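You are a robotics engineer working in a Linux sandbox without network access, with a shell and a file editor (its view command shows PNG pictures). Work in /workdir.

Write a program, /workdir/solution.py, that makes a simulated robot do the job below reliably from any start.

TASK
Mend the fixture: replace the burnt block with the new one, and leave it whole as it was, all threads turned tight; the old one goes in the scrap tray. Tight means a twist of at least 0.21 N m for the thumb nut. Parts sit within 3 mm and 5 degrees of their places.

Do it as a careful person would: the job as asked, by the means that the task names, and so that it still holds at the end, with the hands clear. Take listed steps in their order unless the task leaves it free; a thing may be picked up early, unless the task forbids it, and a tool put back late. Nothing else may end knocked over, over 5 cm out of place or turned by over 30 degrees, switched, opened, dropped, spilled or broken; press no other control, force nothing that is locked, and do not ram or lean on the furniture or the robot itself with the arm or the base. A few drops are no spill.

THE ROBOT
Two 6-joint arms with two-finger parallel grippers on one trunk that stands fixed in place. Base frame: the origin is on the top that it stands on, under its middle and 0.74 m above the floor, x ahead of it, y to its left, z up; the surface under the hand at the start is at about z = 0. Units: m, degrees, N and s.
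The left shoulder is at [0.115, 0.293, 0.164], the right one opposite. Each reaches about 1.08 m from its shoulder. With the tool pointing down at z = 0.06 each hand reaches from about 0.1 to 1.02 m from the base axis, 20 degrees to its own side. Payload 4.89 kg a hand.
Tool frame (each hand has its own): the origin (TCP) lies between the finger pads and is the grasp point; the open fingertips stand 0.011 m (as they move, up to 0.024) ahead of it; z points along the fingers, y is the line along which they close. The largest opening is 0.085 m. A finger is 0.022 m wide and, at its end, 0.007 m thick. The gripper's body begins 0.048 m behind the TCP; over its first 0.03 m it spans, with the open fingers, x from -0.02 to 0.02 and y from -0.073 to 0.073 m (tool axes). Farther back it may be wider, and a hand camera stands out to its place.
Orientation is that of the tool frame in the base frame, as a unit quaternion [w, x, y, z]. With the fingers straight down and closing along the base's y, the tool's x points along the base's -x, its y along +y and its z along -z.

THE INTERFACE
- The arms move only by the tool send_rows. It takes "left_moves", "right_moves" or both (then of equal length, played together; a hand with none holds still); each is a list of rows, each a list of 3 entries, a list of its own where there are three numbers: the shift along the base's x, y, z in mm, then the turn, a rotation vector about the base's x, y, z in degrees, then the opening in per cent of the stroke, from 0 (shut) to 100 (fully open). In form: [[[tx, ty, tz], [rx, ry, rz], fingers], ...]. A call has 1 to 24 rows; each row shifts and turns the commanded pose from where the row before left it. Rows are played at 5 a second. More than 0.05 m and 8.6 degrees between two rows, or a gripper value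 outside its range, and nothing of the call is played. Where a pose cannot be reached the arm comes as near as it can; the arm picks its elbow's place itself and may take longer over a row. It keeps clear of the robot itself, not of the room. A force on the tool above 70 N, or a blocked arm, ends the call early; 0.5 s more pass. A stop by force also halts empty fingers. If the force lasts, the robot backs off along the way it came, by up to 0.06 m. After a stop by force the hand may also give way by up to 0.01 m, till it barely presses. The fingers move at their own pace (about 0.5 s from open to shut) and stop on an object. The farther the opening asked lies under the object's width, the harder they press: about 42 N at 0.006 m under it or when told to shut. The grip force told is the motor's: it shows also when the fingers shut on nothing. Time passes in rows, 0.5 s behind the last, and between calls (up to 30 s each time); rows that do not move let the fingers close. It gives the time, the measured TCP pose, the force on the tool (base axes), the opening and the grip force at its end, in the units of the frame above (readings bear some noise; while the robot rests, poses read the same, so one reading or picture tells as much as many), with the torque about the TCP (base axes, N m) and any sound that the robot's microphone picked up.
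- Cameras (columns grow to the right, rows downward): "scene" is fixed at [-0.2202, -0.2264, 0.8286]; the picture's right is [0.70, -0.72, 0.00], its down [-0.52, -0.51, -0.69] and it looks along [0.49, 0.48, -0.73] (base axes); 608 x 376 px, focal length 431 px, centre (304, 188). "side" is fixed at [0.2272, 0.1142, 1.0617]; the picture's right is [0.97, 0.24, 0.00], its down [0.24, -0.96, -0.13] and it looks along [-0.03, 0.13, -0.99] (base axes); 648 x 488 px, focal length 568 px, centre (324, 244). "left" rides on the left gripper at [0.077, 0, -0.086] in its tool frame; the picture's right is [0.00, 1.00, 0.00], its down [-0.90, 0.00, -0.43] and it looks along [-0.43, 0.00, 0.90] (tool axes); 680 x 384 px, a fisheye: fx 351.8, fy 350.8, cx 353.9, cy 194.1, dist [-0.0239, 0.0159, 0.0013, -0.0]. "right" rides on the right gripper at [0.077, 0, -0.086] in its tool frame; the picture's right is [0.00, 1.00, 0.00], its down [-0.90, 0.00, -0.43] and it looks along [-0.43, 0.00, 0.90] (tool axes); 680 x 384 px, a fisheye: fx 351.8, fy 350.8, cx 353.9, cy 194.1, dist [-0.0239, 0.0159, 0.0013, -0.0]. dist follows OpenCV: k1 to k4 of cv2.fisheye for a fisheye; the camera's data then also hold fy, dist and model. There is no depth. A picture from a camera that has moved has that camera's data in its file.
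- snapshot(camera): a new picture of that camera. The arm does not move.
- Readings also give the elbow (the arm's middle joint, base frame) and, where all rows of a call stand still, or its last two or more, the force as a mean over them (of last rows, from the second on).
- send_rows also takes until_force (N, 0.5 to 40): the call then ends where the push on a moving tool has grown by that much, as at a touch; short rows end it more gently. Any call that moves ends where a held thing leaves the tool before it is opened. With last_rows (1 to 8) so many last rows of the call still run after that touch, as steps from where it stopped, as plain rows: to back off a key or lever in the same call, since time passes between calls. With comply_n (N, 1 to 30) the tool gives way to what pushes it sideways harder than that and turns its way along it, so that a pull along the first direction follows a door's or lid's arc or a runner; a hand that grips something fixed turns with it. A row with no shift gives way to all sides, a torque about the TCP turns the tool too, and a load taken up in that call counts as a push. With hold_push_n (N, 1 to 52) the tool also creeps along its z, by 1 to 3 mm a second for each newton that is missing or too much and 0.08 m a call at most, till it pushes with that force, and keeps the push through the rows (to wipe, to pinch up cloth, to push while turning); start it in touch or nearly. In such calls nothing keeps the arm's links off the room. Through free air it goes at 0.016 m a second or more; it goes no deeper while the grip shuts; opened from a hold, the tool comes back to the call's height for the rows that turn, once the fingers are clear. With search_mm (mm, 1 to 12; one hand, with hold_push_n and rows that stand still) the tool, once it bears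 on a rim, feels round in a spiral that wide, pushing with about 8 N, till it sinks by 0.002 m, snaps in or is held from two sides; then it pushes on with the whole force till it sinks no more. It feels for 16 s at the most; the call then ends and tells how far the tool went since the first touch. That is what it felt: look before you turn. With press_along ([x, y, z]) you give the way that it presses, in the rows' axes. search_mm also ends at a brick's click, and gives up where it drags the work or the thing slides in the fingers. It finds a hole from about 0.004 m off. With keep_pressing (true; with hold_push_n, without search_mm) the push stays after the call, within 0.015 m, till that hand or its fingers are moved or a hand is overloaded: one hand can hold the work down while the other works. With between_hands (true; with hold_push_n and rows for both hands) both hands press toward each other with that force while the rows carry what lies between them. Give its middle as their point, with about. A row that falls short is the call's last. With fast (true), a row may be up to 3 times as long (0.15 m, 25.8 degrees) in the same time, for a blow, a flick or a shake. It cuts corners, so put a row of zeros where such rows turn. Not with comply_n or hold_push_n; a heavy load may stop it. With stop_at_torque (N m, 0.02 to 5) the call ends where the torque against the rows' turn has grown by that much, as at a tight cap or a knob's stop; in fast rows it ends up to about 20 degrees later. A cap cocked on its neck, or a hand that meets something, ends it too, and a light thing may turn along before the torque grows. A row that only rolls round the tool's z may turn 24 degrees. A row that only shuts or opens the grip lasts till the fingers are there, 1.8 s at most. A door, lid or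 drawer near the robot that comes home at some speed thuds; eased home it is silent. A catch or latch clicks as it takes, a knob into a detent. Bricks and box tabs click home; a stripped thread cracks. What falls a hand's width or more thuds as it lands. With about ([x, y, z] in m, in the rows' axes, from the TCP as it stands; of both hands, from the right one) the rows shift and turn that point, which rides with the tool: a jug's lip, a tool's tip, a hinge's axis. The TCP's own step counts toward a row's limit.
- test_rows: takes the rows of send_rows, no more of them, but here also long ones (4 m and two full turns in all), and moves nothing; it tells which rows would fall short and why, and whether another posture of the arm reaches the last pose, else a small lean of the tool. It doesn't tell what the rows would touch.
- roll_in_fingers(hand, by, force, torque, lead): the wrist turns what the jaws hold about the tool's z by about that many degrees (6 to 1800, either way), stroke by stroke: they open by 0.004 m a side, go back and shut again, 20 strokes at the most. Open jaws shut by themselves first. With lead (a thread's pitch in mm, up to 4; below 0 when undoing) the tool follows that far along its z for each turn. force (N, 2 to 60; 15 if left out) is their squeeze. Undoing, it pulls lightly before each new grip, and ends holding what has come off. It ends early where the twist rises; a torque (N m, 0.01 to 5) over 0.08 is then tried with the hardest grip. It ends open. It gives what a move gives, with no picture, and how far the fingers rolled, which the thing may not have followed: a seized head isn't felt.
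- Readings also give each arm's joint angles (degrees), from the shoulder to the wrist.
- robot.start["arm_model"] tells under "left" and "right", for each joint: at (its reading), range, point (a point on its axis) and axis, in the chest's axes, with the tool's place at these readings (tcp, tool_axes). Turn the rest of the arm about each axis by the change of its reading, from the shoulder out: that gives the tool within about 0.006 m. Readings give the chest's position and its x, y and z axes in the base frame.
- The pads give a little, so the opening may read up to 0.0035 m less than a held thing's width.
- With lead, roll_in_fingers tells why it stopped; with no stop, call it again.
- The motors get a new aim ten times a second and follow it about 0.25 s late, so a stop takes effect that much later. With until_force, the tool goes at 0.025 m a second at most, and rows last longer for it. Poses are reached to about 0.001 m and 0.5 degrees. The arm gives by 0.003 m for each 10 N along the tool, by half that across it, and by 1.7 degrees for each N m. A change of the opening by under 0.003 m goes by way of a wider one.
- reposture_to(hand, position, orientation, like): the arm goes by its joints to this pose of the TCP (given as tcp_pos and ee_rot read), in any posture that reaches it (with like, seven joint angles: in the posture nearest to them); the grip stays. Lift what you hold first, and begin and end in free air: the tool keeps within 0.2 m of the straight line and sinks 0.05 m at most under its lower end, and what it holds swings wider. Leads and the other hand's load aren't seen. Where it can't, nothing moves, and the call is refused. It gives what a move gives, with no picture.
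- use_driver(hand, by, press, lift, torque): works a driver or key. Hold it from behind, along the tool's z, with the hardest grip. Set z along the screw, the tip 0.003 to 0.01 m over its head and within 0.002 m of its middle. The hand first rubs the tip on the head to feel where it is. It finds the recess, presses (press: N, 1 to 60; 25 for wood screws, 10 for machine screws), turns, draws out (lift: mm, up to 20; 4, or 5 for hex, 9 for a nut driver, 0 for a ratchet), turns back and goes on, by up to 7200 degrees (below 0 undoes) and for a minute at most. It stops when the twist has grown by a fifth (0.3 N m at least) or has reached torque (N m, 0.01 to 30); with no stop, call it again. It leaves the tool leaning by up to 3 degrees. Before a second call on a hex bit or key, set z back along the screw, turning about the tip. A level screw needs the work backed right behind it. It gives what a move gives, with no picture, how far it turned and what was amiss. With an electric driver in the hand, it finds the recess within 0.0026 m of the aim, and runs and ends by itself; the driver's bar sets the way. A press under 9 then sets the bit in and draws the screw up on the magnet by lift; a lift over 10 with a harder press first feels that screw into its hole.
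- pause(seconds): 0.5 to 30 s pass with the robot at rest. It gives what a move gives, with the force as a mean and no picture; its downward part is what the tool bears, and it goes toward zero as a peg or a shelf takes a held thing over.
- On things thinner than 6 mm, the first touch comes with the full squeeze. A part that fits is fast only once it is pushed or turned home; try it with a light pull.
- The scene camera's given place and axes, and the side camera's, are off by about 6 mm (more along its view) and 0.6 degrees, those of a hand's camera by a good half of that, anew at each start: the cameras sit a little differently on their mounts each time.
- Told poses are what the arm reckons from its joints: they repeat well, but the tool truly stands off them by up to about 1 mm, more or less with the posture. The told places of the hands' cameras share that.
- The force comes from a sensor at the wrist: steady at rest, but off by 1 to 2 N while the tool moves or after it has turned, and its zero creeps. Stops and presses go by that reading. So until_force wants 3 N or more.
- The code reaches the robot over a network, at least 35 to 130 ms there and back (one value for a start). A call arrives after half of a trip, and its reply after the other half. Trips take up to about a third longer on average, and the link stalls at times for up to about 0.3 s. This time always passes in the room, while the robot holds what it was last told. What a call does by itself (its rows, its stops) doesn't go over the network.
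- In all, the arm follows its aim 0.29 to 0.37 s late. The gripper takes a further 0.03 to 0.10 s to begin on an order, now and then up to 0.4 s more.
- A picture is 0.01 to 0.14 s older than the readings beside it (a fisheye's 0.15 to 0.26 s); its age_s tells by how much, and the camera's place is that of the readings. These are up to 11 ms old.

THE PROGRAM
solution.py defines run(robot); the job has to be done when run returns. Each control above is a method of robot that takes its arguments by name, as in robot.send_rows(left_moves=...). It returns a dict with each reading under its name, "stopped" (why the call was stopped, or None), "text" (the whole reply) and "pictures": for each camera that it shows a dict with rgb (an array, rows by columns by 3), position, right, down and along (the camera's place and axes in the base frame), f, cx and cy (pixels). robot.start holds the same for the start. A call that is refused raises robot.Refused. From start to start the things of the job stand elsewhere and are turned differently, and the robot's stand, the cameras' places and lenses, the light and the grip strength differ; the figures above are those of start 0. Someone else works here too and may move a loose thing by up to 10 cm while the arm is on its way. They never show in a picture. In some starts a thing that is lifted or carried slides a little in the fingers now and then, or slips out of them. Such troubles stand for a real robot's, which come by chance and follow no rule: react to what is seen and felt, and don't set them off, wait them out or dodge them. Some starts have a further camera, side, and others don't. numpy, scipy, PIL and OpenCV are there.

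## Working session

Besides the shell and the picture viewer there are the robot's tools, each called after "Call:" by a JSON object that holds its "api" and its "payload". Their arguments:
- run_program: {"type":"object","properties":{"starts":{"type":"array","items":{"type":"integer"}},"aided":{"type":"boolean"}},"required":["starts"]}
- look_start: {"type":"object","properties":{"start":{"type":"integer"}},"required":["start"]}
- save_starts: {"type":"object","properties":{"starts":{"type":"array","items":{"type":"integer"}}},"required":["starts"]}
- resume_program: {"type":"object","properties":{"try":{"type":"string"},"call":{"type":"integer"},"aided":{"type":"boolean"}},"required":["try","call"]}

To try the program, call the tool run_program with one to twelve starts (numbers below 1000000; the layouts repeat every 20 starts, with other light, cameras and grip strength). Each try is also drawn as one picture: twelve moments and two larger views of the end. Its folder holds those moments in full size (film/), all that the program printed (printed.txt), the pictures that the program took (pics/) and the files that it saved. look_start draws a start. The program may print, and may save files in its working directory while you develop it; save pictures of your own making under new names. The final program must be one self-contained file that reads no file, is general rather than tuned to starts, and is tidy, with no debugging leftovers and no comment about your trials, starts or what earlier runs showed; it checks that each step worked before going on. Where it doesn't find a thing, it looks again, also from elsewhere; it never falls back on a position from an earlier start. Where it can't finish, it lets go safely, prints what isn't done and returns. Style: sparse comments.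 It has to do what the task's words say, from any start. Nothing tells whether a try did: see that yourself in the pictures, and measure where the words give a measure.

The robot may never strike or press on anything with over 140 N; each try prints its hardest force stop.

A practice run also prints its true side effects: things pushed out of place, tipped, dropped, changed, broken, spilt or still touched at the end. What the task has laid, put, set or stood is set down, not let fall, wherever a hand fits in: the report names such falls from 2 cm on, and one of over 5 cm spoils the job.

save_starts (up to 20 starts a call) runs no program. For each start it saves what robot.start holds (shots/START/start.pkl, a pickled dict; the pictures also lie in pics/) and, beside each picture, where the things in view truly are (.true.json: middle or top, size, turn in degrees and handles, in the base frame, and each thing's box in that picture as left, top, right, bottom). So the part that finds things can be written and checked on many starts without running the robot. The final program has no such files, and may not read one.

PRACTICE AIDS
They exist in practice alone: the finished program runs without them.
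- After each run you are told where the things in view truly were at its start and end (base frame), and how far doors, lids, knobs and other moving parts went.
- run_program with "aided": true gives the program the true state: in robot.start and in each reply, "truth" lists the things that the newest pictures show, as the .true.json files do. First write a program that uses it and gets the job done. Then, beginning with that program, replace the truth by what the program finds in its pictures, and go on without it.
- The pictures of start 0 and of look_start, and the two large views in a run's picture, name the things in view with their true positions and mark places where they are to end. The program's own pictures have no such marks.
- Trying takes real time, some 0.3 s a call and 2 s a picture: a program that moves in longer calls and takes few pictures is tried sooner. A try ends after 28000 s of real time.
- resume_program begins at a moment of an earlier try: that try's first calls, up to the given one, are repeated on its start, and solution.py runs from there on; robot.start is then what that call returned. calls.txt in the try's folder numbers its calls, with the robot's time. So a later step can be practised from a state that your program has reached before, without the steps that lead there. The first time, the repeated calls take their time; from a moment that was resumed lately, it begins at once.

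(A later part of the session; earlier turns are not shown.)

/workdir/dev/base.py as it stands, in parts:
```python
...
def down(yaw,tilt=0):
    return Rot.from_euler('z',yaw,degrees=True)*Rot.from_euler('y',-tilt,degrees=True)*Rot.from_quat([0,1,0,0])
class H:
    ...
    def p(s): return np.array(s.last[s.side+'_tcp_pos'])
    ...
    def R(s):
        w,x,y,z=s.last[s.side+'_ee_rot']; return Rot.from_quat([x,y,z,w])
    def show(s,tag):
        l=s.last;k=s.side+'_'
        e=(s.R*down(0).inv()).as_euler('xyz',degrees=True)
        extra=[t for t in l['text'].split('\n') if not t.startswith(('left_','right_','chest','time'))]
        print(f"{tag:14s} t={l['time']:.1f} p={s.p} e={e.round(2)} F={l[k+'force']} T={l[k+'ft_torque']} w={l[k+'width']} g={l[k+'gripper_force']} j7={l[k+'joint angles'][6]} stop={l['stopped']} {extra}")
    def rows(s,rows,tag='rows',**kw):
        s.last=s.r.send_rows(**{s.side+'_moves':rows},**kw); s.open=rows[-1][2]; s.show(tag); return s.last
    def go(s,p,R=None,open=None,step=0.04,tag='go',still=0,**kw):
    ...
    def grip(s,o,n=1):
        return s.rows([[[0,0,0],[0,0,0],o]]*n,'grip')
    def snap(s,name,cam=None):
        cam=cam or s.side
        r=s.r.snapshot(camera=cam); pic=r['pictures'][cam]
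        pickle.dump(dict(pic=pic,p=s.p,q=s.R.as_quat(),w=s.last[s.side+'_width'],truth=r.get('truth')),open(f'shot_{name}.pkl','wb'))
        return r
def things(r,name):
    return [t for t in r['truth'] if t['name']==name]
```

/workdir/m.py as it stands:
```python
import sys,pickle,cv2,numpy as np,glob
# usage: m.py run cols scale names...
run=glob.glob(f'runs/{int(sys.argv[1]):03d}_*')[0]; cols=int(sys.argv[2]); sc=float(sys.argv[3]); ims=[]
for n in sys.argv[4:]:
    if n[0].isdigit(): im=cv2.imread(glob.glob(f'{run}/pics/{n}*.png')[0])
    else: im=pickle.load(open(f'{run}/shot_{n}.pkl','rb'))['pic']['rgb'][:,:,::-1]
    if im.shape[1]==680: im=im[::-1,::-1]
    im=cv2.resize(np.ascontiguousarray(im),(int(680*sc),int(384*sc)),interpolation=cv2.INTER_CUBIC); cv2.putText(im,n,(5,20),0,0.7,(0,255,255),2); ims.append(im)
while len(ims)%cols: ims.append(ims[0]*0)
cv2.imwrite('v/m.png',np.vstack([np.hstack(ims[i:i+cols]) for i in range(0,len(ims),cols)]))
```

View /workdir/v/m1.png

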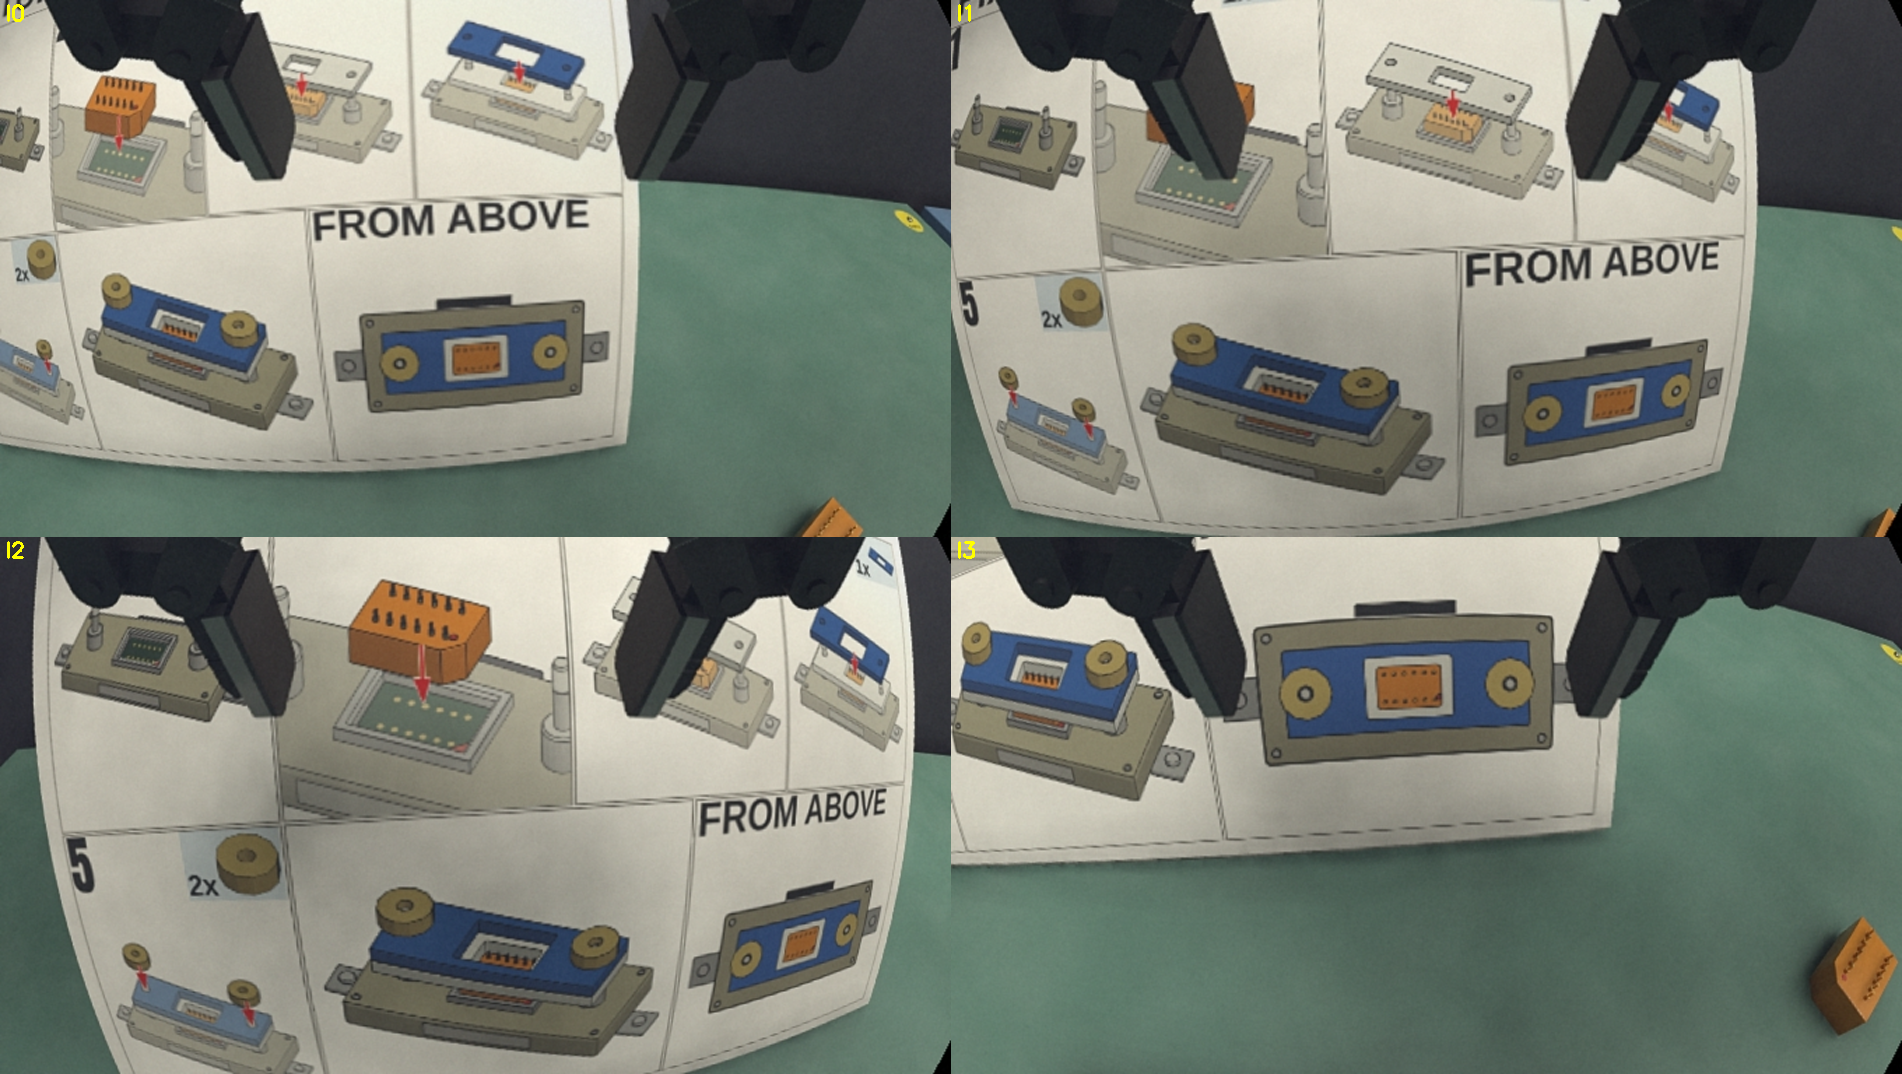

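View /workdir/v/m2.png

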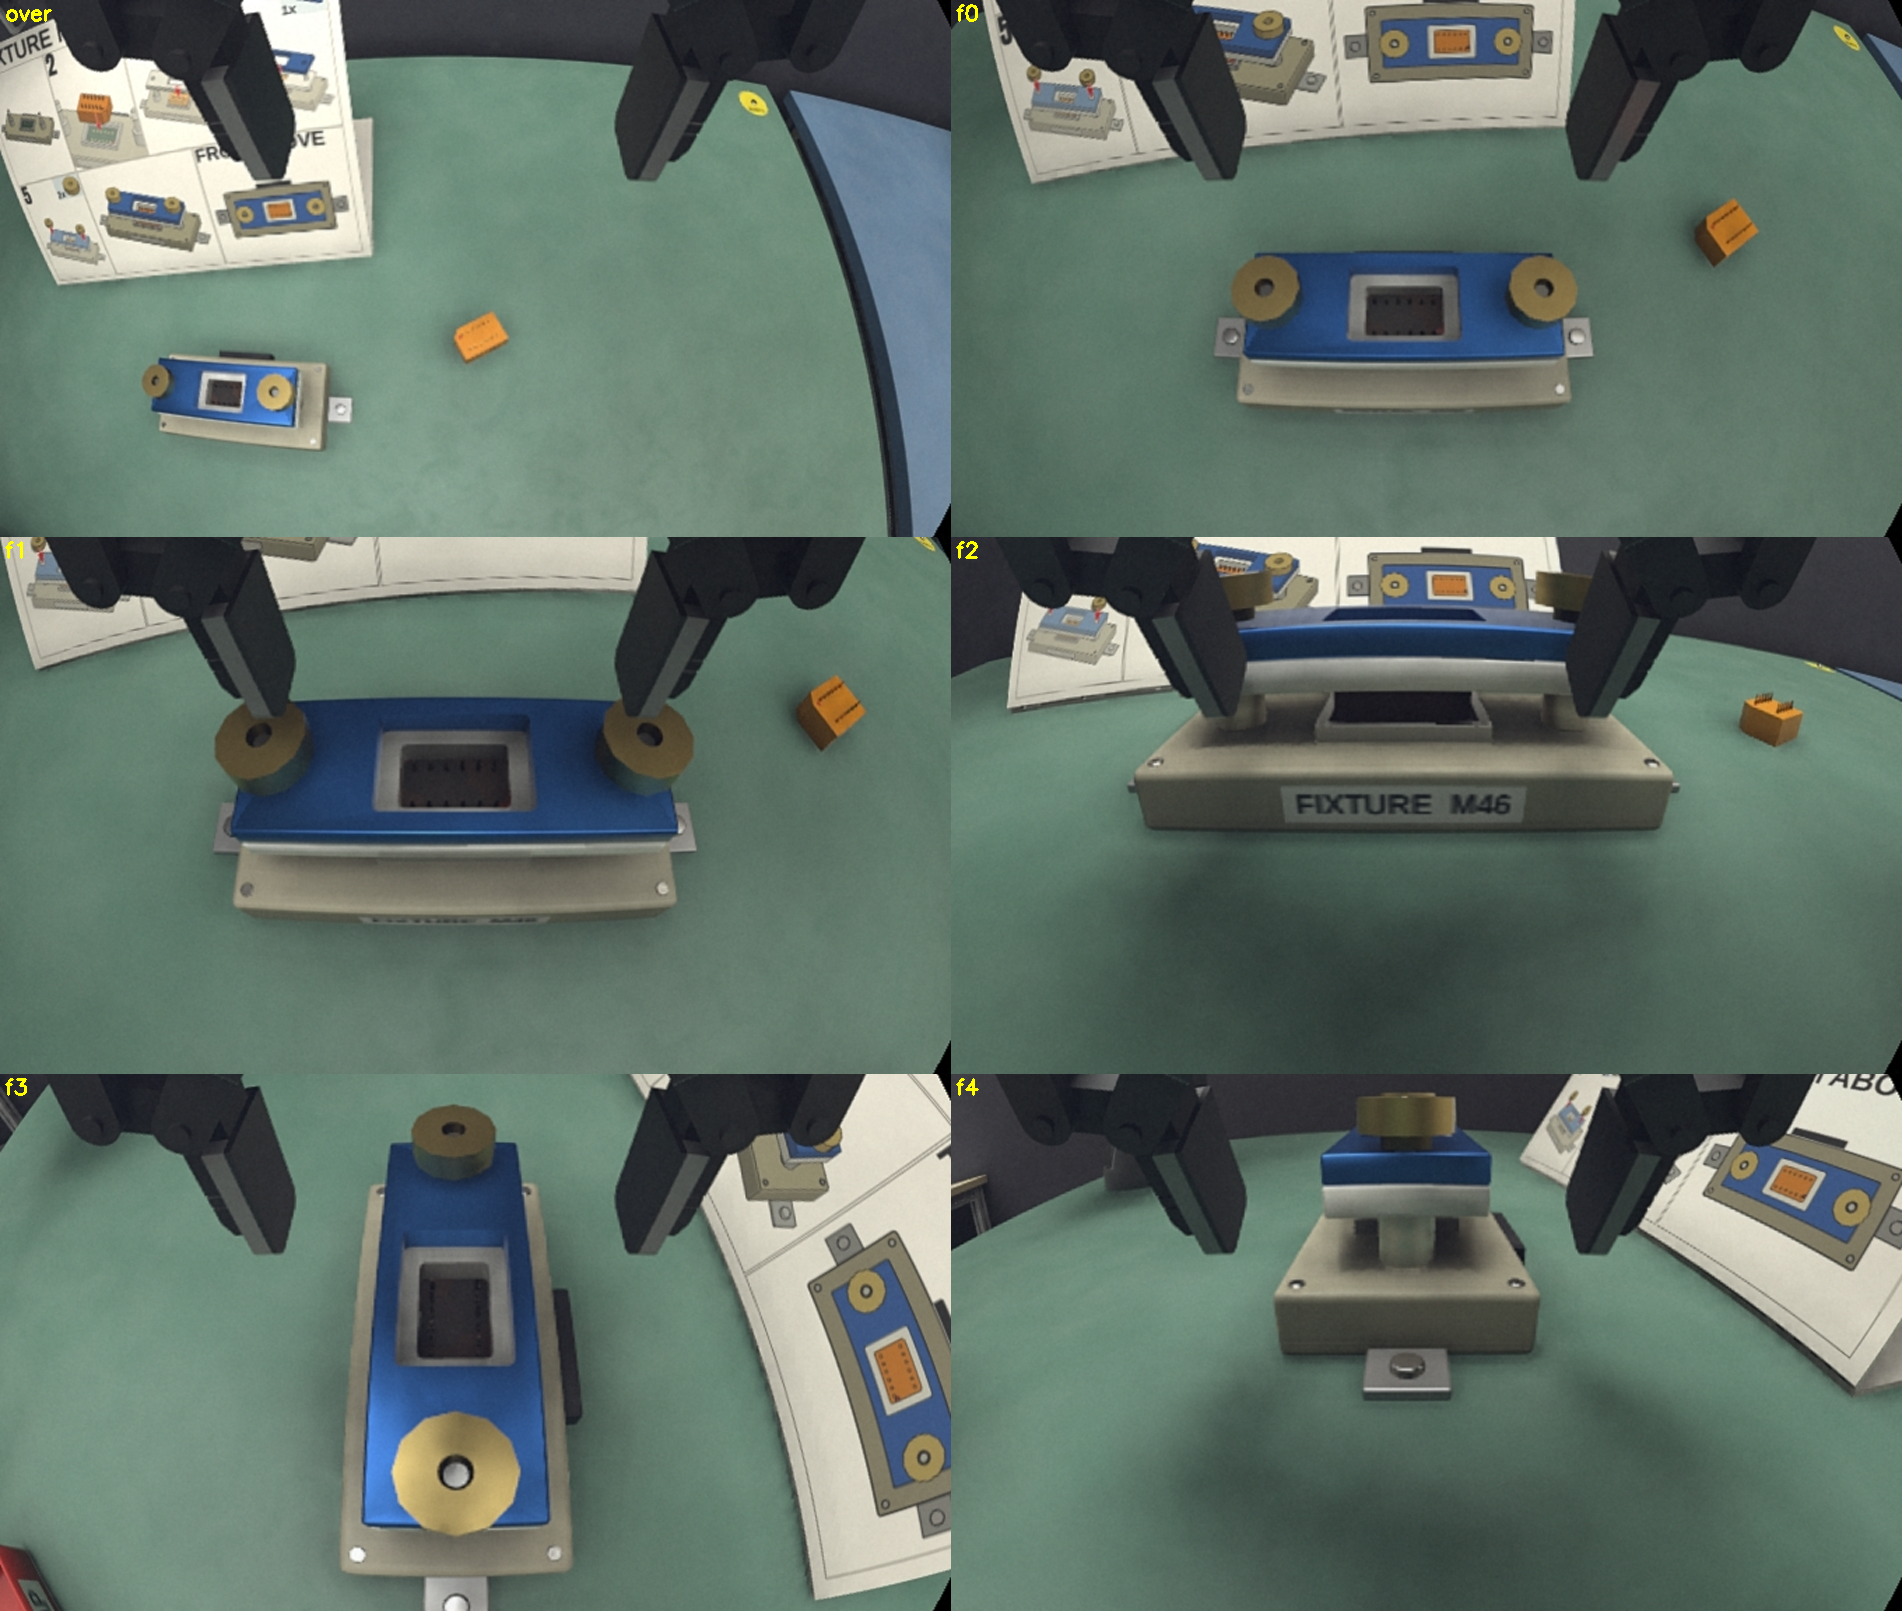

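View /workdir/v/m.png

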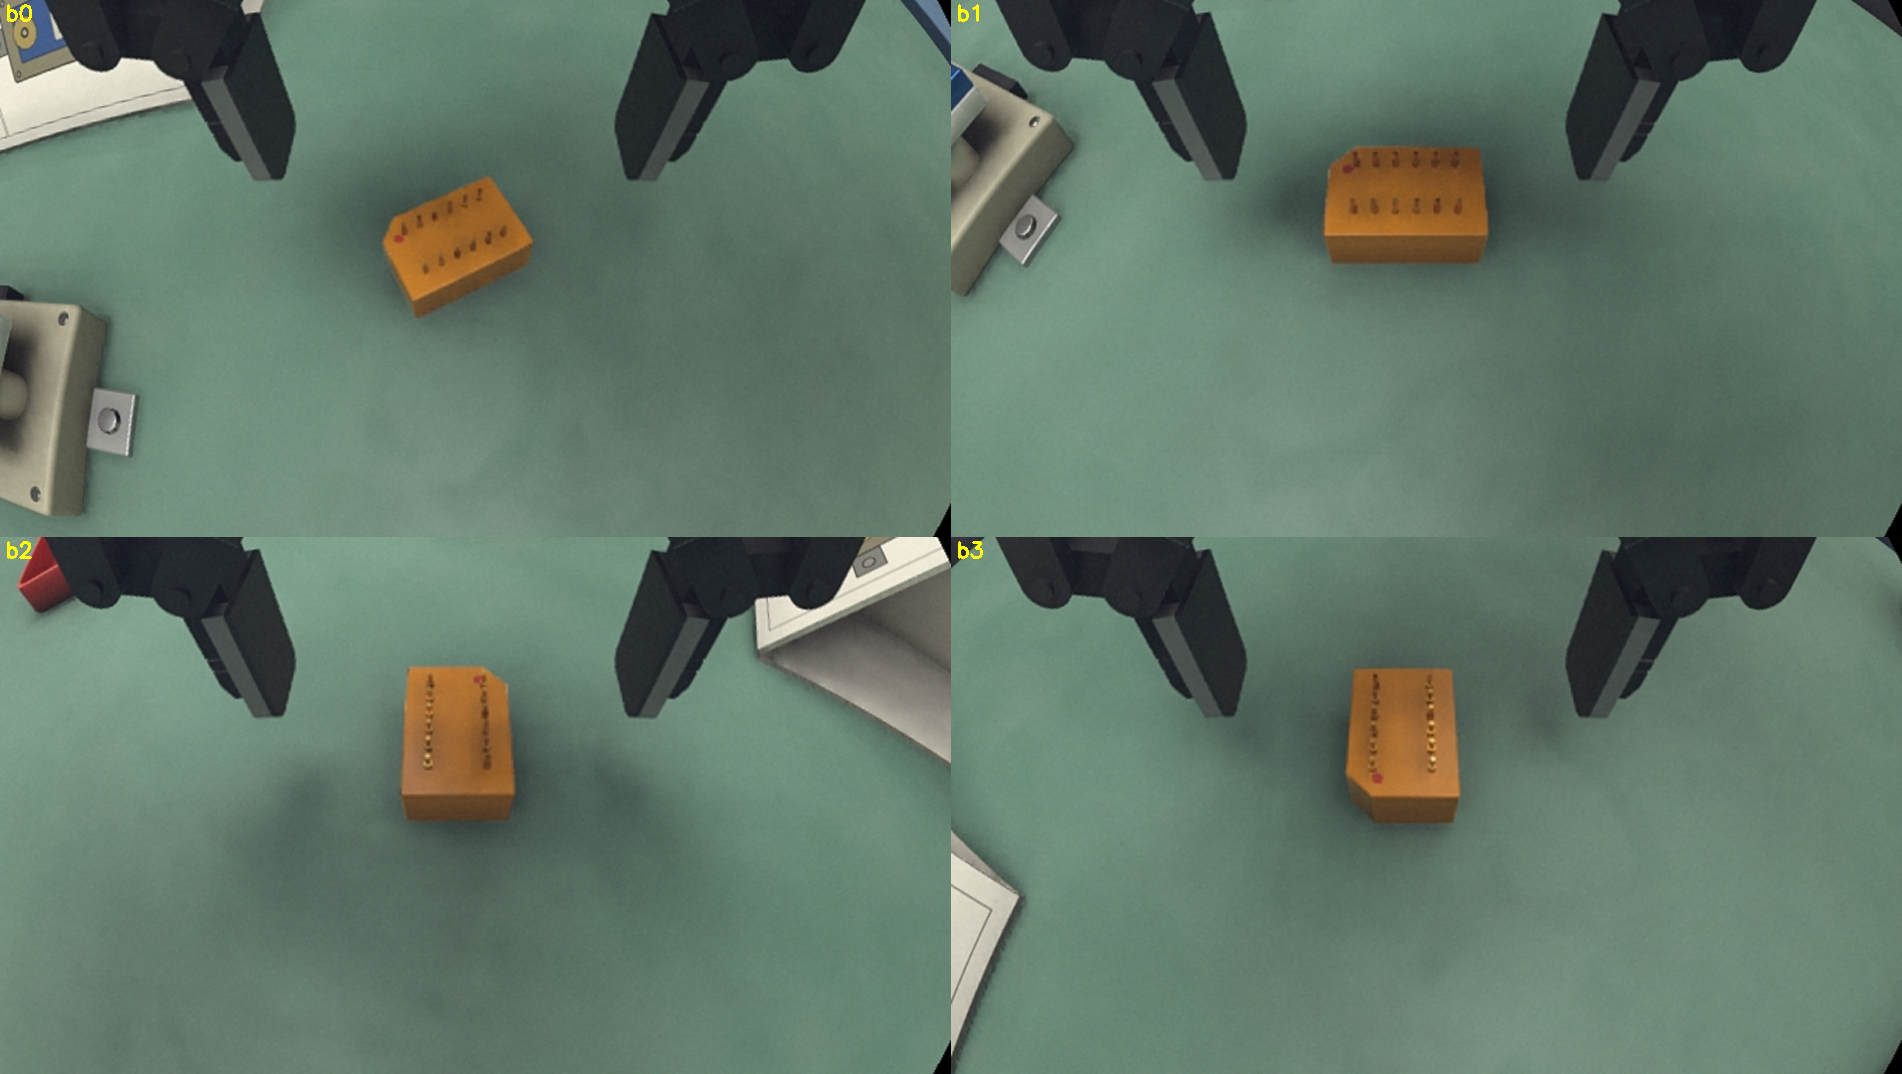

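```bash
cd /workdir; cat > dev/e2.py <<'E'
def run(robot):
    h=H(robot,'right'); st=robot.start
    F=np.array(things(st,'nest frame')[0]['centre'])
    h.go([0.3,-0.1,0.36],down(0))
    h.go([0.3,-0.1,0.035],down(0))
    for o in (100,59,35,0):
        h.grip(o)
        h.rows([[[0,0,-1.3],[0,0,0],o]]*24,'touch',until_force=4)
        h.rows([[[0,0,0],[0,0,0],o]]*3,'still')
        h.snap(f't{o}')
        h.go([0.3,-0.1,0.035],down(0))
    h.go([0.3,-0.1,0.13],down(0),open=50)
    N=F+[0,-0.058,0]
    h.go([N[0],N[1],0.12],down(0))
    h.go([N[0],N[1],0.085],down(0),step=0.01); 
    h.rows([[[0,0,0],[0,0,0],50]]*3,'still')
    h.go([N[0],N[1],0.085],down(0),step=0.01); h.snap('n0')
    for i in range(6):
        h.last=robot.roll_in_fingers(hand='right',by=-720,force=30,torque=1.0,lead=-1.0); h.show('roll')
        r=h.snap(f'n{i+1}'); print(things(r,'thumb nut'))
        if h.last['right_gripper_force']>3: break
E
cat dev/base.py dev/e2.py > solution.py
```

```text
(no output)
```

Call:
{"api": "run_program", "payload": {"starts": [4], "aided": true}}

```text
start 4: the program ran to its end; ended at 243 s after 36 calls; force stops 0; side effects: head nut is still touched; picture: runs/003_start4/film.png
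truly, at the start (base frame, m): new block middle [0.409, -0.123, 0.012], turned 118.0 degrees; guide plate middle [0.34, 0.1, 0.045], turned -90.0 degrees; nest frame middle [0.34, 0.1, 0.055], turned -90.0 degrees; thumb nut middle [0.34, 0.158, 0.068], turned -90.0 degrees; thumb nut middle [0.34, 0.042, 0.068], turned -90.0 degrees; burnt block middle [0.34, 0.1, 0.034], turned -90.0 degrees; head scrap top [0.134, -0.072, 0.004], turned 139.0 degrees; fixture leaflet middle [0.573, 0.201, 0.133], turned -85.0 degrees
truly, at the end (base frame, m): new block middle [0.409, -0.123, 0.012], turned 118.0 degrees; guide plate middle [0.34, 0.1, 0.045], turned -90.0 degrees; nest frame middle [0.34, 0.1, 0.055], turned -90.0 degrees; thumb nut middle [0.34, 0.158, 0.068], turned -90.0 degrees; thumb nut middle [0.34, 0.042, 0.081], turned 112.0 degrees; burnt block middle [0.34, 0.1, 0.034], turned -90.0 degrees; head scrap top [0.134, -0.072, 0.004], turned 139.0 degrees; scrap tray middle [0.134, -0.072, 0.013], turned 139.0 degrees; fixture leaflet middle [0.573, 0.201, 0.133], turned -85.0 degrees
0.01] w=0.0433 g=0.0 j7=44.2 stop=None ["right joints allow a turn about the tool's z of: [130.0, -220.0]"]
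still          t=39.4 p=[0.3403 0.0412 0.085 ] e=[0.34 0.11 0.  ] F=[0.5, 0.3, 0.8] T=[-0.03, 0.07, 0.0] w=0.0433 g=0.1 j7=44.2 stop=None ["right joints allow a turn about the tool's z of: [130.0, -220.0]"]
go             t=40.4 p=[0.3403 0.0419 0.085 ] e=[0.34 0.11 0.  ] F=[0.6, 0.0, 0.7] T=[0.01, 0.07, 0.0] w=0.0433 g=0.1 j7=44.2 stop=None ["right joints allow a turn about the tool's z of: [130.0, -220.0]"]
roll           t=95.2 p=[0.34   0.0423 0.0874] e=[  -0.46   -0.34 -180.  ] F=[-2.0, 4.4, 3.4] T=[-0.52, -0.21, -0.1] w=0.0448 g=0.1 j7=-135.7 stop=None ['fingers rolled: -720.0', 'strokes: 5']
[{'name': 'thumb nut', 'centre': [0.34, 0.158, 0.068], 'size': [0.03, 0.03, 0.016], 'yaw': -90.0, 'tilt': 0, 'foot_top_z': [0.06, 0.076]}, {'name': 'thumb nut', 'centre': [0.34, 0.042, 0.07], 'size': [0.03, 0.03, 0.016], 'yaw': -90.0, 'tilt': 0, 'foot_top_z': [0.062, 0.078]}]
roll           t=159.6 p=[0.3401 0.0427 0.0895] e=[   0.57   -0.69 -179.89] F=[-2.1, 4.4, 2.7] T=[-0.51, -0.25, -0.11] w=0.0448 g=0.0 j7=-135.7 stop=None ['fingers rolled: -720.0', 'strokes: 5']
[{'name': 'thumb nut', 'centre': [0.34, 0.158, 0.068], 'size': [0.03, 0.03, 0.016], 'yaw': -90.0, 'tilt': 0, 'foot_top_z': [0.06, 0.076]}, {'name': 'thumb nut', 'centre': [0.34, 0.042, 0.073], 'size': [0.03, 0.03, 0.016], 'yaw': -89.0, 'tilt': 0, 'foot_top_z': [0.065, 0.081]}]
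roll           t=224.2 p=[0.3408 0.0427 0.0924] e=[  1.03  -0.68 179.65] F=[-2.0, 4.1, 3.1] T=[-0.45, -0.21, -0.11] w=0.0448 g=0.1 j7=-135.1 stop=None ['fingers rolled: -720.0', 'strokes: 5']
[{'name': 'thumb nut', 'centre': [0.34, 0.158, 0.068], 'size': [0.03, 0.03, 0.016], 'yaw': -90.0, 'tilt': 0, 'foot_top_z': [0.06, 0.076]}, {'name': 'thumb nut', 'centre': [0.34, 0.042, 0.075], 'size': [0.03, 0.03, 0.016], 'yaw': -89.0, 'tilt': 0, 'foot_top_z': [0.067, 0.083]}]
roll           t=242.7 p=[0.3401 0.0425 0.0979] e=[   0.56   -0.8  -160.31] F=[-2.4, 4.4, 2.0] T=[-0.5, -0.28, -0.1] w=0.03 g=35.4 j7=-155.1 stop=it has come off its thread and is still held ['fingers rolled: -200.0', 'strokes: 2', 'stopped: it has come off its thread and is still held']
[{'name': 'thumb nut', 'centre': [0.34, 0.158, 0.068], 'size': [0.03, 0.03, 0.016], 'yaw': -90.0, 'tilt': 0, 'foot_top_z': [0.06, 0.076]}, {'name': 'thumb nut', 'centre': [0.34, 0.042, 0.081], 'size': [0.03, 0.03, 0.016], 'yaw': 112.0, 'tilt': 2, 'foot_top_z': [0.072, 0.09]}]
```

```bash
cd /workdir; sed 's/"right joints allow[^"]*"//' runs/003*/printed.txt
```

```text
go             t=2.2 p=[ 0.2998 -0.1005  0.3601] e=[ 0.11 -0.23 -0.  ] F=[0.0, 0.3, 0.1] T=[-0.04, 0.02, 0.03] w=0.0851 g=0.1 j7=33.5 stop=None []
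go             t=4.9 p=[ 0.2995 -0.0992  0.0355] e=[-0.11  0.23 -0.  ] F=[-0.2, 0.4, 0.1] T=[-0.07, -0.06, 0.0] w=0.0851 g=0.1 j7=33.7 stop=None []
grip           t=5.8 p=[ 0.2995 -0.0992  0.0354] e=[-0.11  0.23 -0.  ] F=[-0.4, 0.6, 0.5] T=[-0.09, -0.1, 0.01] w=0.0851 g=0.0 j7=33.7 stop=None []
touch          t=10.8 p=[ 0.2998 -0.0994  0.0113] e=[0.   0.23 0.  ] F=[-0.1, -1.3, 1.0] T=[0.12, 0.01, -0.01] w=0.0851 g=0.1 j7=33.6 stop=stopped in row 22 (right hand): the force on the tool changed by as much as was asked; the commanded pose now lies on the row's line, as far along as the tool got [, "stopped in row 22 (right hand): the force on the tool changed by as much as was asked; the commanded pose now lies on the row's line, as far along as the tool got"]
still          t=12.2 p=[ 0.2998 -0.0993  0.0113] e=[-0.11  0.23 -0.  ] F=[0.2, -1.1, 0.9] T=[0.13, 0.04, 0.0] w=0.0851 g=0.4 j7=33.7 stop=None []
go             t=13.5 p=[ 0.2999 -0.1     0.0343] e=[-0.11  0.23 -0.  ] F=[-0.2, 0.0, -0.7] T=[0.01, -0.01, -0.01] w=0.0851 g=0.1 j7=33.5 stop=None []
grip           t=14.8 p=[ 0.2999 -0.0999  0.0344] e=[-0.11  0.23 -0.  ] F=[0.0, -0.1, -0.6] T=[0.04, 0.0, -0.01] w=0.05 g=0.0 j7=33.5 stop=None []
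touch          t=18.1 p=[ 0.3    -0.1002  0.0212] e=[-0.11  0.23 -0.  ] F=[0.3, -0.3, 1.1] T=[0.02, 0.04, 0.03] w=0.05 g=0.0 j7=33.5 stop=stopped in row 13 (right hand): the force on the tool changed by as much as was asked; the commanded pose now lies on the row's line, as far along as the tool got [, "stopped in row 13 (right hand): the force on the tool changed by as much as was asked; the commanded pose now lies on the row's line, as far along as the tool got"]
still          t=19.4 p=[ 0.3    -0.1002  0.0212] e=[-0.11  0.23 -0.  ] F=[0.5, -0.4, 0.8] T=[0.04, 0.07, 0.01] w=0.05 g=0.0 j7=33.5 stop=None []
go             t=20.5 p=[ 0.3001 -0.0996  0.0348] e=[0.   0.11 0.  ] F=[0.5, -0.1, 0.0] T=[-0.02, 0.05, 0.02] w=0.05 g=0.0 j7=33.6 stop=None []
grip           t=21.7 p=[ 0.3002 -0.0997  0.0348] e=[0.   0.11 0.  ] F=[0.2, 0.2, 0.2] T=[-0.07, 0.0, 0.02] w=0.03 g=0.2 j7=33.5 stop=None []
touch          t=24.5 p=[ 0.3001 -0.0998  0.0239] e=[0.   0.11 0.  ] F=[-0.2, -0.6, 1.2] T=[0.1, -0.03, 0.03] w=0.03 g=0.1 j7=33.5 stop=stopped in row 11 (right hand): the force on the tool changed by as much as was asked; the commanded pose now lies on the row's line, as far along as the tool got [, "stopped in row 11 (right hand): the force on the tool changed by as much as was asked; the commanded pose now lies on the row's line, as far along as the tool got"]
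still          t=25.9 p=[ 0.3001 -0.0998  0.0239] e=[0.   0.11 0.  ] F=[-0.1, -0.3, 1.1] T=[0.05, -0.01, 0.03] w=0.03 g=0.1 j7=33.5 stop=None []
go             t=26.9 p=[ 0.3001 -0.0998  0.035 ] e=[0.   0.11 0.  ] F=[-0.2, -0.8, 0.0] T=[0.14, -0.01, -0.01] w=0.03 g=0.0 j7=33.5 stop=None []
grip           t=28.3 p=[ 0.3    -0.0998  0.035 ] e=[-0.11 -0.46  0.  ] F=[-0.3, -0.8, -0.4] T=[0.14, -0.03, 0.0] w=0.0 g=26.8 j7=33.8 stop=None []
touch          t=31.1 p=[ 0.3    -0.0999  0.0243] e=[-0.11 -0.46  0.  ] F=[-0.3, 0.3, 1.2] T=[-0.04, -0.02, 0.0] w=0.0 g=26.5 j7=33.7 stop=stopped in row 11 (right hand): the force on the tool changed by as much as was asked; the commanded pose now lies on the row's line, as far along as the tool got [, "stopped in row 11 (right hand): the force on the tool changed by as much as was asked; the commanded pose now lies on the row's line, as far along as the tool got"]
still          t=32.4 p=[ 0.3    -0.0999  0.0243] e=[-0.11 -0.46  0.  ] F=[-0.1, 0.3, 1.0] T=[-0.03, -0.02, 0.0] w=0.0 g=27.2 j7=33.8 stop=None []
go             t=33.5 p=[ 0.3    -0.1001  0.0347] e=[0.   0.11 0.  ] F=[-0.1, 0.3, 0.2] T=[-0.05, -0.03, 0.02] w=0.0 g=26.7 j7=33.5 stop=None []
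go             t=34.9 p=[ 0.2999 -0.1003  0.1301] e=[0. 0. 0.] F=[-0.1, 0.3, 0.2] T=[-0.05, 0.0, -0.03] w=0.0433 g=0.1 j7=33.5 stop=None []
go             t=36.4 p=[0.3398 0.0428 0.1207] e=[-0.23  0.11 -0.  ] F=[-0.1, 0.0, 0.8] T=[-0.01, 0.0, 0.02] w=0.0433 g=0.0 j7=44.5 stop=None []
go             t=38.0 p=[0.3402 0.0412 0.0848] e=[0.34 0.11 0.  ] F=[0.5, 0.2, 0.9] T=[-0.02, 0.07, 0.01] w=0.0433 g=0.0 j7=44.2 stop=None []
still          t=39.4 p=[0.3403 0.0412 0.085 ] e=[0.34 0.11 0.  ] F=[0.5, 0.3, 0.8] T=[-0.03, 0.07, 0.0] w=0.0433 g=0.1 j7=44.2 stop=None []
go             t=40.4 p=[0.3403 0.0419 0.085 ] e=[0.34 0.11 0.  ] F=[0.6, 0.0, 0.7] T=[0.01, 0.07, 0.0] w=0.0433 g=0.1 j7=44.2 stop=None []
roll           t=95.2 p=[0.34   0.0423 0.0874] e=[  -0.46   -0.34 -180.  ] F=[-2.0, 4.4, 3.4] T=[-0.52, -0.21, -0.1] w=0.0448 g=0.1 j7=-135.7 stop=None ['fingers rolled: -720.0', 'strokes: 5']
[{'name': 'thumb nut', 'centre': [0.34, 0.158, 0.068], 'size': [0.03, 0.03, 0.016], 'yaw': -90.0, 'tilt': 0, 'foot_top_z': [0.06, 0.076]}, {'name': 'thumb nut', 'centre': [0.34, 0.042, 0.07], 'size': [0.03, 0.03, 0.016], 'yaw': -90.0, 'tilt': 0, 'foot_top_z': [0.062, 0.078]}]
roll           t=159.6 p=[0.3401 0.0427 0.0895] e=[   0.57   -0.69 -179.89] F=[-2.1, 4.4, 2.7] T=[-0.51, -0.25, -0.11] w=0.0448 g=0.0 j7=-135.7 stop=None ['fingers rolled: -720.0', 'strokes: 5']
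[{'name': 'thumb nut', 'centre': [0.34, 0.158, 0.068], 'size': [0.03, 0.03, 0.016], 'yaw': -90.0, 'tilt': 0, 'foot_top_z': [0.06, 0.076]}, {'name': 'thumb nut', 'centre': [0.34, 0.042, 0.073], 'size': [0.03, 0.03, 0.016], 'yaw': -89.0, 'tilt': 0, 'foot_top_z': [0.065, 0.081]}]
roll           t=224.2 p=[0.3408 0.0427 0.0924] e=[  1.03  -0.68 179.65] F=[-2.0, 4.1, 3.1] T=[-0.45, -0.21, -0.11] w=0.0448 g=0.1 j7=-135.1 stop=None ['fingers rolled: -720.0', 'strokes: 5']
[{'name': 'thumb nut', 'centre': [0.34, 0.158, 0.068], 'size': [0.03, 0.03, 0.016], 'yaw': -90.0, 'tilt': 0, 'foot_top_z': [0.06, 0.076]}, {'name': 'thumb nut', 'centre': [0.34, 0.042, 0.075], 'size': [0.03, 0.03, 0.016], 'yaw': -89.0, 'tilt': 0, 'foot_top_z': [0.067, 0.083]}]
roll           t=242.7 p=[0.3401 0.0425 0.0979] e=[   0.56   -0.8  -160.31] F=[-2.4, 4.4, 2.0] T=[-0.5, -0.28, -0.1] w=0.03 g=35.4 j7=-155.1 stop=it has come off its thread and is still held ['fingers rolled: -200.0', 'strokes: 2', 'stopped: it has come off its thread and is still held']
[{'name': 'thumb nut', 'centre': [0.34, 0.158, 0.068], 'size': [0.03, 0.03, 0.016], 'yaw': -90.0, 'tilt': 0, 'foot_top_z': [0.06, 0.076]}, {'name': 'thumb nut', 'centre': [0.34, 0.042, 0.081], 'size': [0.03, 0.03, 0.016], 'yaw': 112.0, 'tilt': 2, 'foot_top_z': [0.072, 0.09]}]
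```

```bash
cd /workdir; python3 m.py 3 2 1.4 t35 t0 n0 n1 n3 n4
```

```text
(no output)
```

View /workdir/v/m.png

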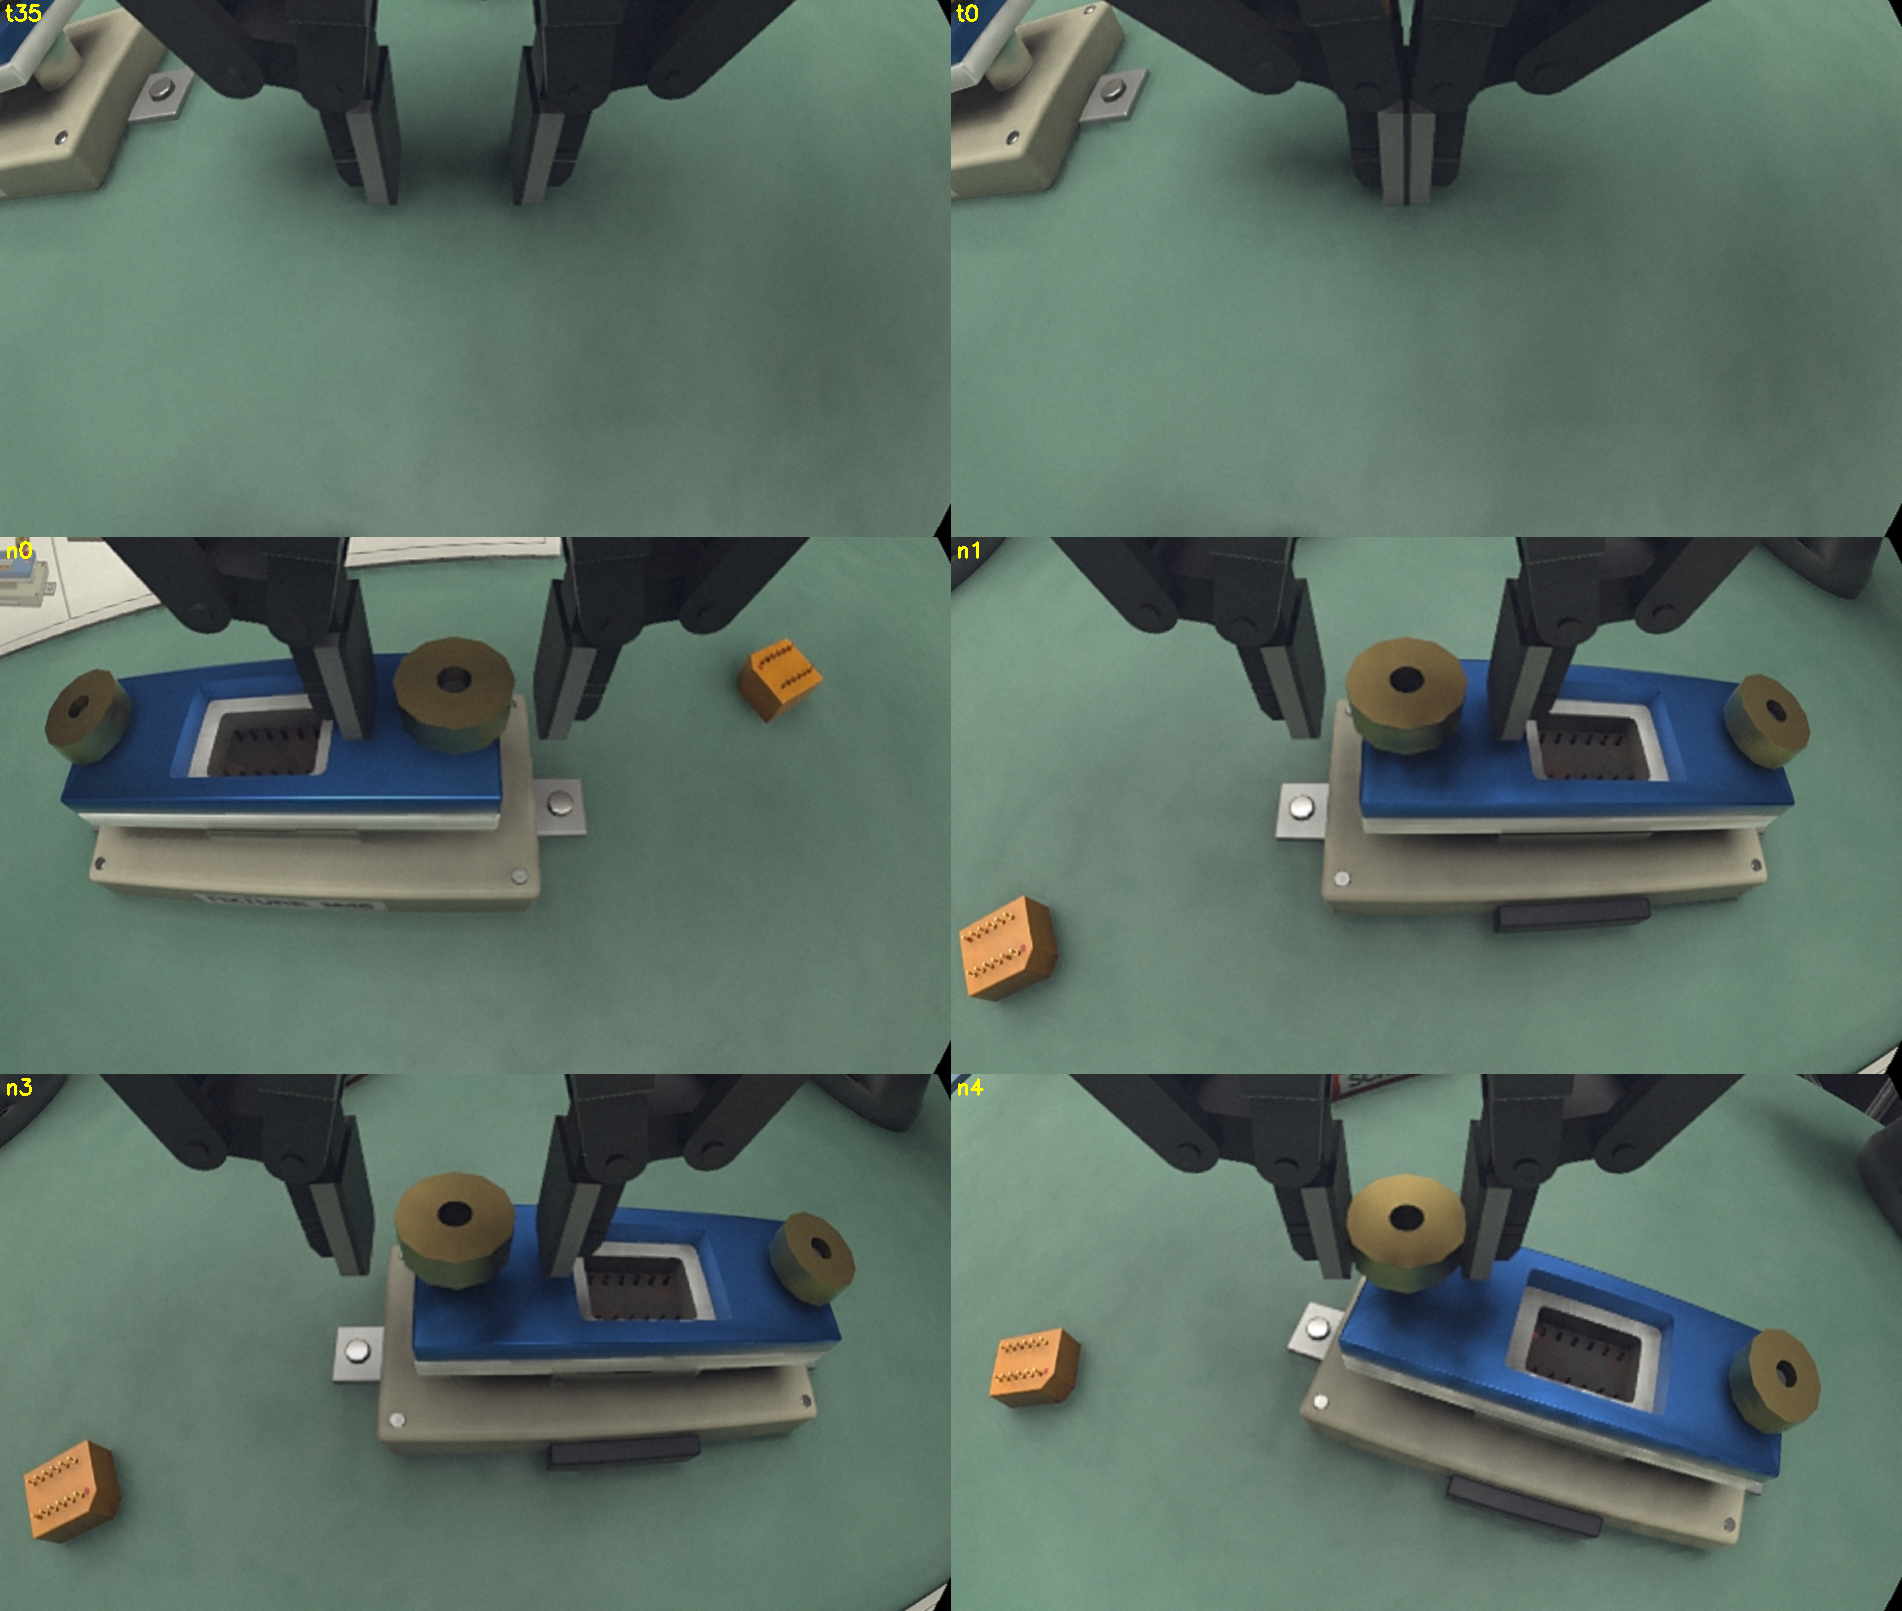

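```bash
cd /workdir; python3 - <<'E'
s=open('dev/base.py').read()
s=s.replace("('left_','right_','chest','time')","('left','right','chest','time','stopped')").replace("stop={l['stopped']}","stop={(l['stopped'] or '')[:110]}")
s+='''
Z=[0,0,0]
def fine(h,p,R,**kw):
    h.go(p,R,**kw)
    for i in range(2):
        if np.linalg.norm(h.p-p)>0.00025 or (R*h.R.inv()).magnitude()>0.004: h.go(p,R,tag='fine')
def roll(h,deg,per=24,**kw):
    n=int(np.ceil(abs(deg)/per))
    return h.rows([[Z,[0,0,deg/n],h.open]]*n,'roll',**kw)
def touch(h,dist,f=4,per=2.0,**kw):
    n=min(24,int(np.ceil(abs(dist)/per)))
    return h.rows([[[0,0,-dist/n],Z,h.open]]*n,'touch',until_force=f,**kw)
def yaw(h): return (h.R*down(0).inv()).as_euler('xyz',degrees=True)[2]
def j7(h): return h.last[h.side+'_joint angles'][6]
def turn_to(h,y):
    j1=h.last[h.side+'_joint angles'][0]
    d=y-(j1-j7(h))
    if abs(d)>1: roll(h,d)
def tr(r,*names):
    for t in r['truth']:
        if t['name'] in names: print('     T',t['name'],t['centre'],t['yaw'],t['tilt'])
'''
open('dev/base.py','w').write(s)
E
cat > dev/e3.py <<'E'
def undo(h,N,tag,probe):
    h.go([N[0],N[1],0.12],down(0),open=52)
    fine(h,[N[0],N[1],0.087],down(0),step=0.01)
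    roll(h,-120)
    fine(h,[N[0],N[1],0.087],down(-120))
    for i in range(9):
        h.grip(20,2)
        if i==0 and probe:
            for k in range(8): roll(h,0.4)
            roll(h,330-3.2)
        else: roll(h,330)
        tr(h.last,'thumb nut')
        if i>=5:
            z=h.p[2]
            r=touch(h,-6,4,per=1)
            if not r['stopped']: break
            h.rows([[[0,0,(z-h.p[2])*1000],Z,20]])
        h.grip(48)
        roll(h,-330)
        fine(h,[N[0],N[1],0.087+(i+1)*0.00115],down(-120))
    h.go([N[0],N[1],0.115]); turn_to(h,0); tr(h.snap(tag+'held'),'thumb nut')
def lay(h,xy,y,z,tag,o,name):
    h.go([xy[0],xy[1],h.p[2]],down(y))
    h.go([xy[0],xy[1],z+0.008],down(y)); tr(h.snap(tag+'low'),name)
    touch(h,16,4,per=1.5); h.grip(o); h.go([xy[0],xy[1],0.07]); tr(h.snap(tag+'laid'),name); h.go([xy[0],xy[1],0.12])
def run(robot):
    h=H(robot,'right'); st=robot.start
    F=np.array(things(st,'nest frame')[0]['centre']); F[2]=0
    T=np.array(things(st,'head scrap')[0]['top'])
    h.go([0.3,-0.1,0.36],down(0))
    h.go(F+[0,0,0.15],down(0))
    for y in (-90,0,90,180):
        turn_to(h,y); h.go(F+[0,0,0.115],down(y),still=2); h.snap(f'c{y}')
    turn_to(h,0)
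    undo(h,F+[0,-0.058,0],'A',True)
    lay(h,[0.3,-0.08],0,0.027,'A',52,'thumb nut')
    undo(h,F+[0,0.058,0],'B',False)
    lay(h,[0.3,-0.17],0,0.027,'B',52,'thumb nut')
    for tag,name,z,xy in (('P','nest frame',0.05,[0.13,0.13]),('G','guide plate',0.04,[0.23,0.11])):
        h.go(F+[0,0,0.115],down(90),open=80); h.snap(tag+'above')
        fine(h,F+[0,0,z+0.0228],down(90),step=0.015); h.grip(30,2); h.snap(tag+'grip')
        touch(h,-(0.08-z)*1000,10,per=3); tr(h.snap(tag+'held'),name)
        lay(h,xy,90,0.0228,tag,80,name)
    h.go(F+[0,0,0.115],down(90),open=55); h.snap('Kabove')
    fine(h,F+[0,0,0.054],down(90),step=0.015); h.snap('Kat'); h.grip(20,2); h.snap('Kgrip')
    touch(h,-20,25,per=2); h.go(F+[0,0,0.115]); tr(h.snap('Kheld'),'burnt block')
    lay(h,T,139,0.036,'K',55,'burnt block')
    h.go(F+[0,0,0.115],down(90),open=100)
    for y in (90,0,-90):
        turn_to(h,y); h.go(F+[0,0,0.115],down(y),still=2); h.snap(f'e{y}')
    h.go(F+[0,0,0.06],down(-90),still=2); h.snap('elow'); h.go(F+[0,0,0.115]); turn_to(h,0)
    h.go(F+[-0.03,0,0.105],down(0,35)); h.snap('eside0')
    h.go(F+[-0.05,0,0.065],down(0,35)); h.snap('eside1')
    h.go(F+[-0.04,-0.058,0.065],down(0,35)); h.snap('eside2')
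    h.go(F+[-0.05,0,0.13],down(0,0))
E
cat dev/base.py dev/e3.py > solution.py
```

```text
(no output)
```

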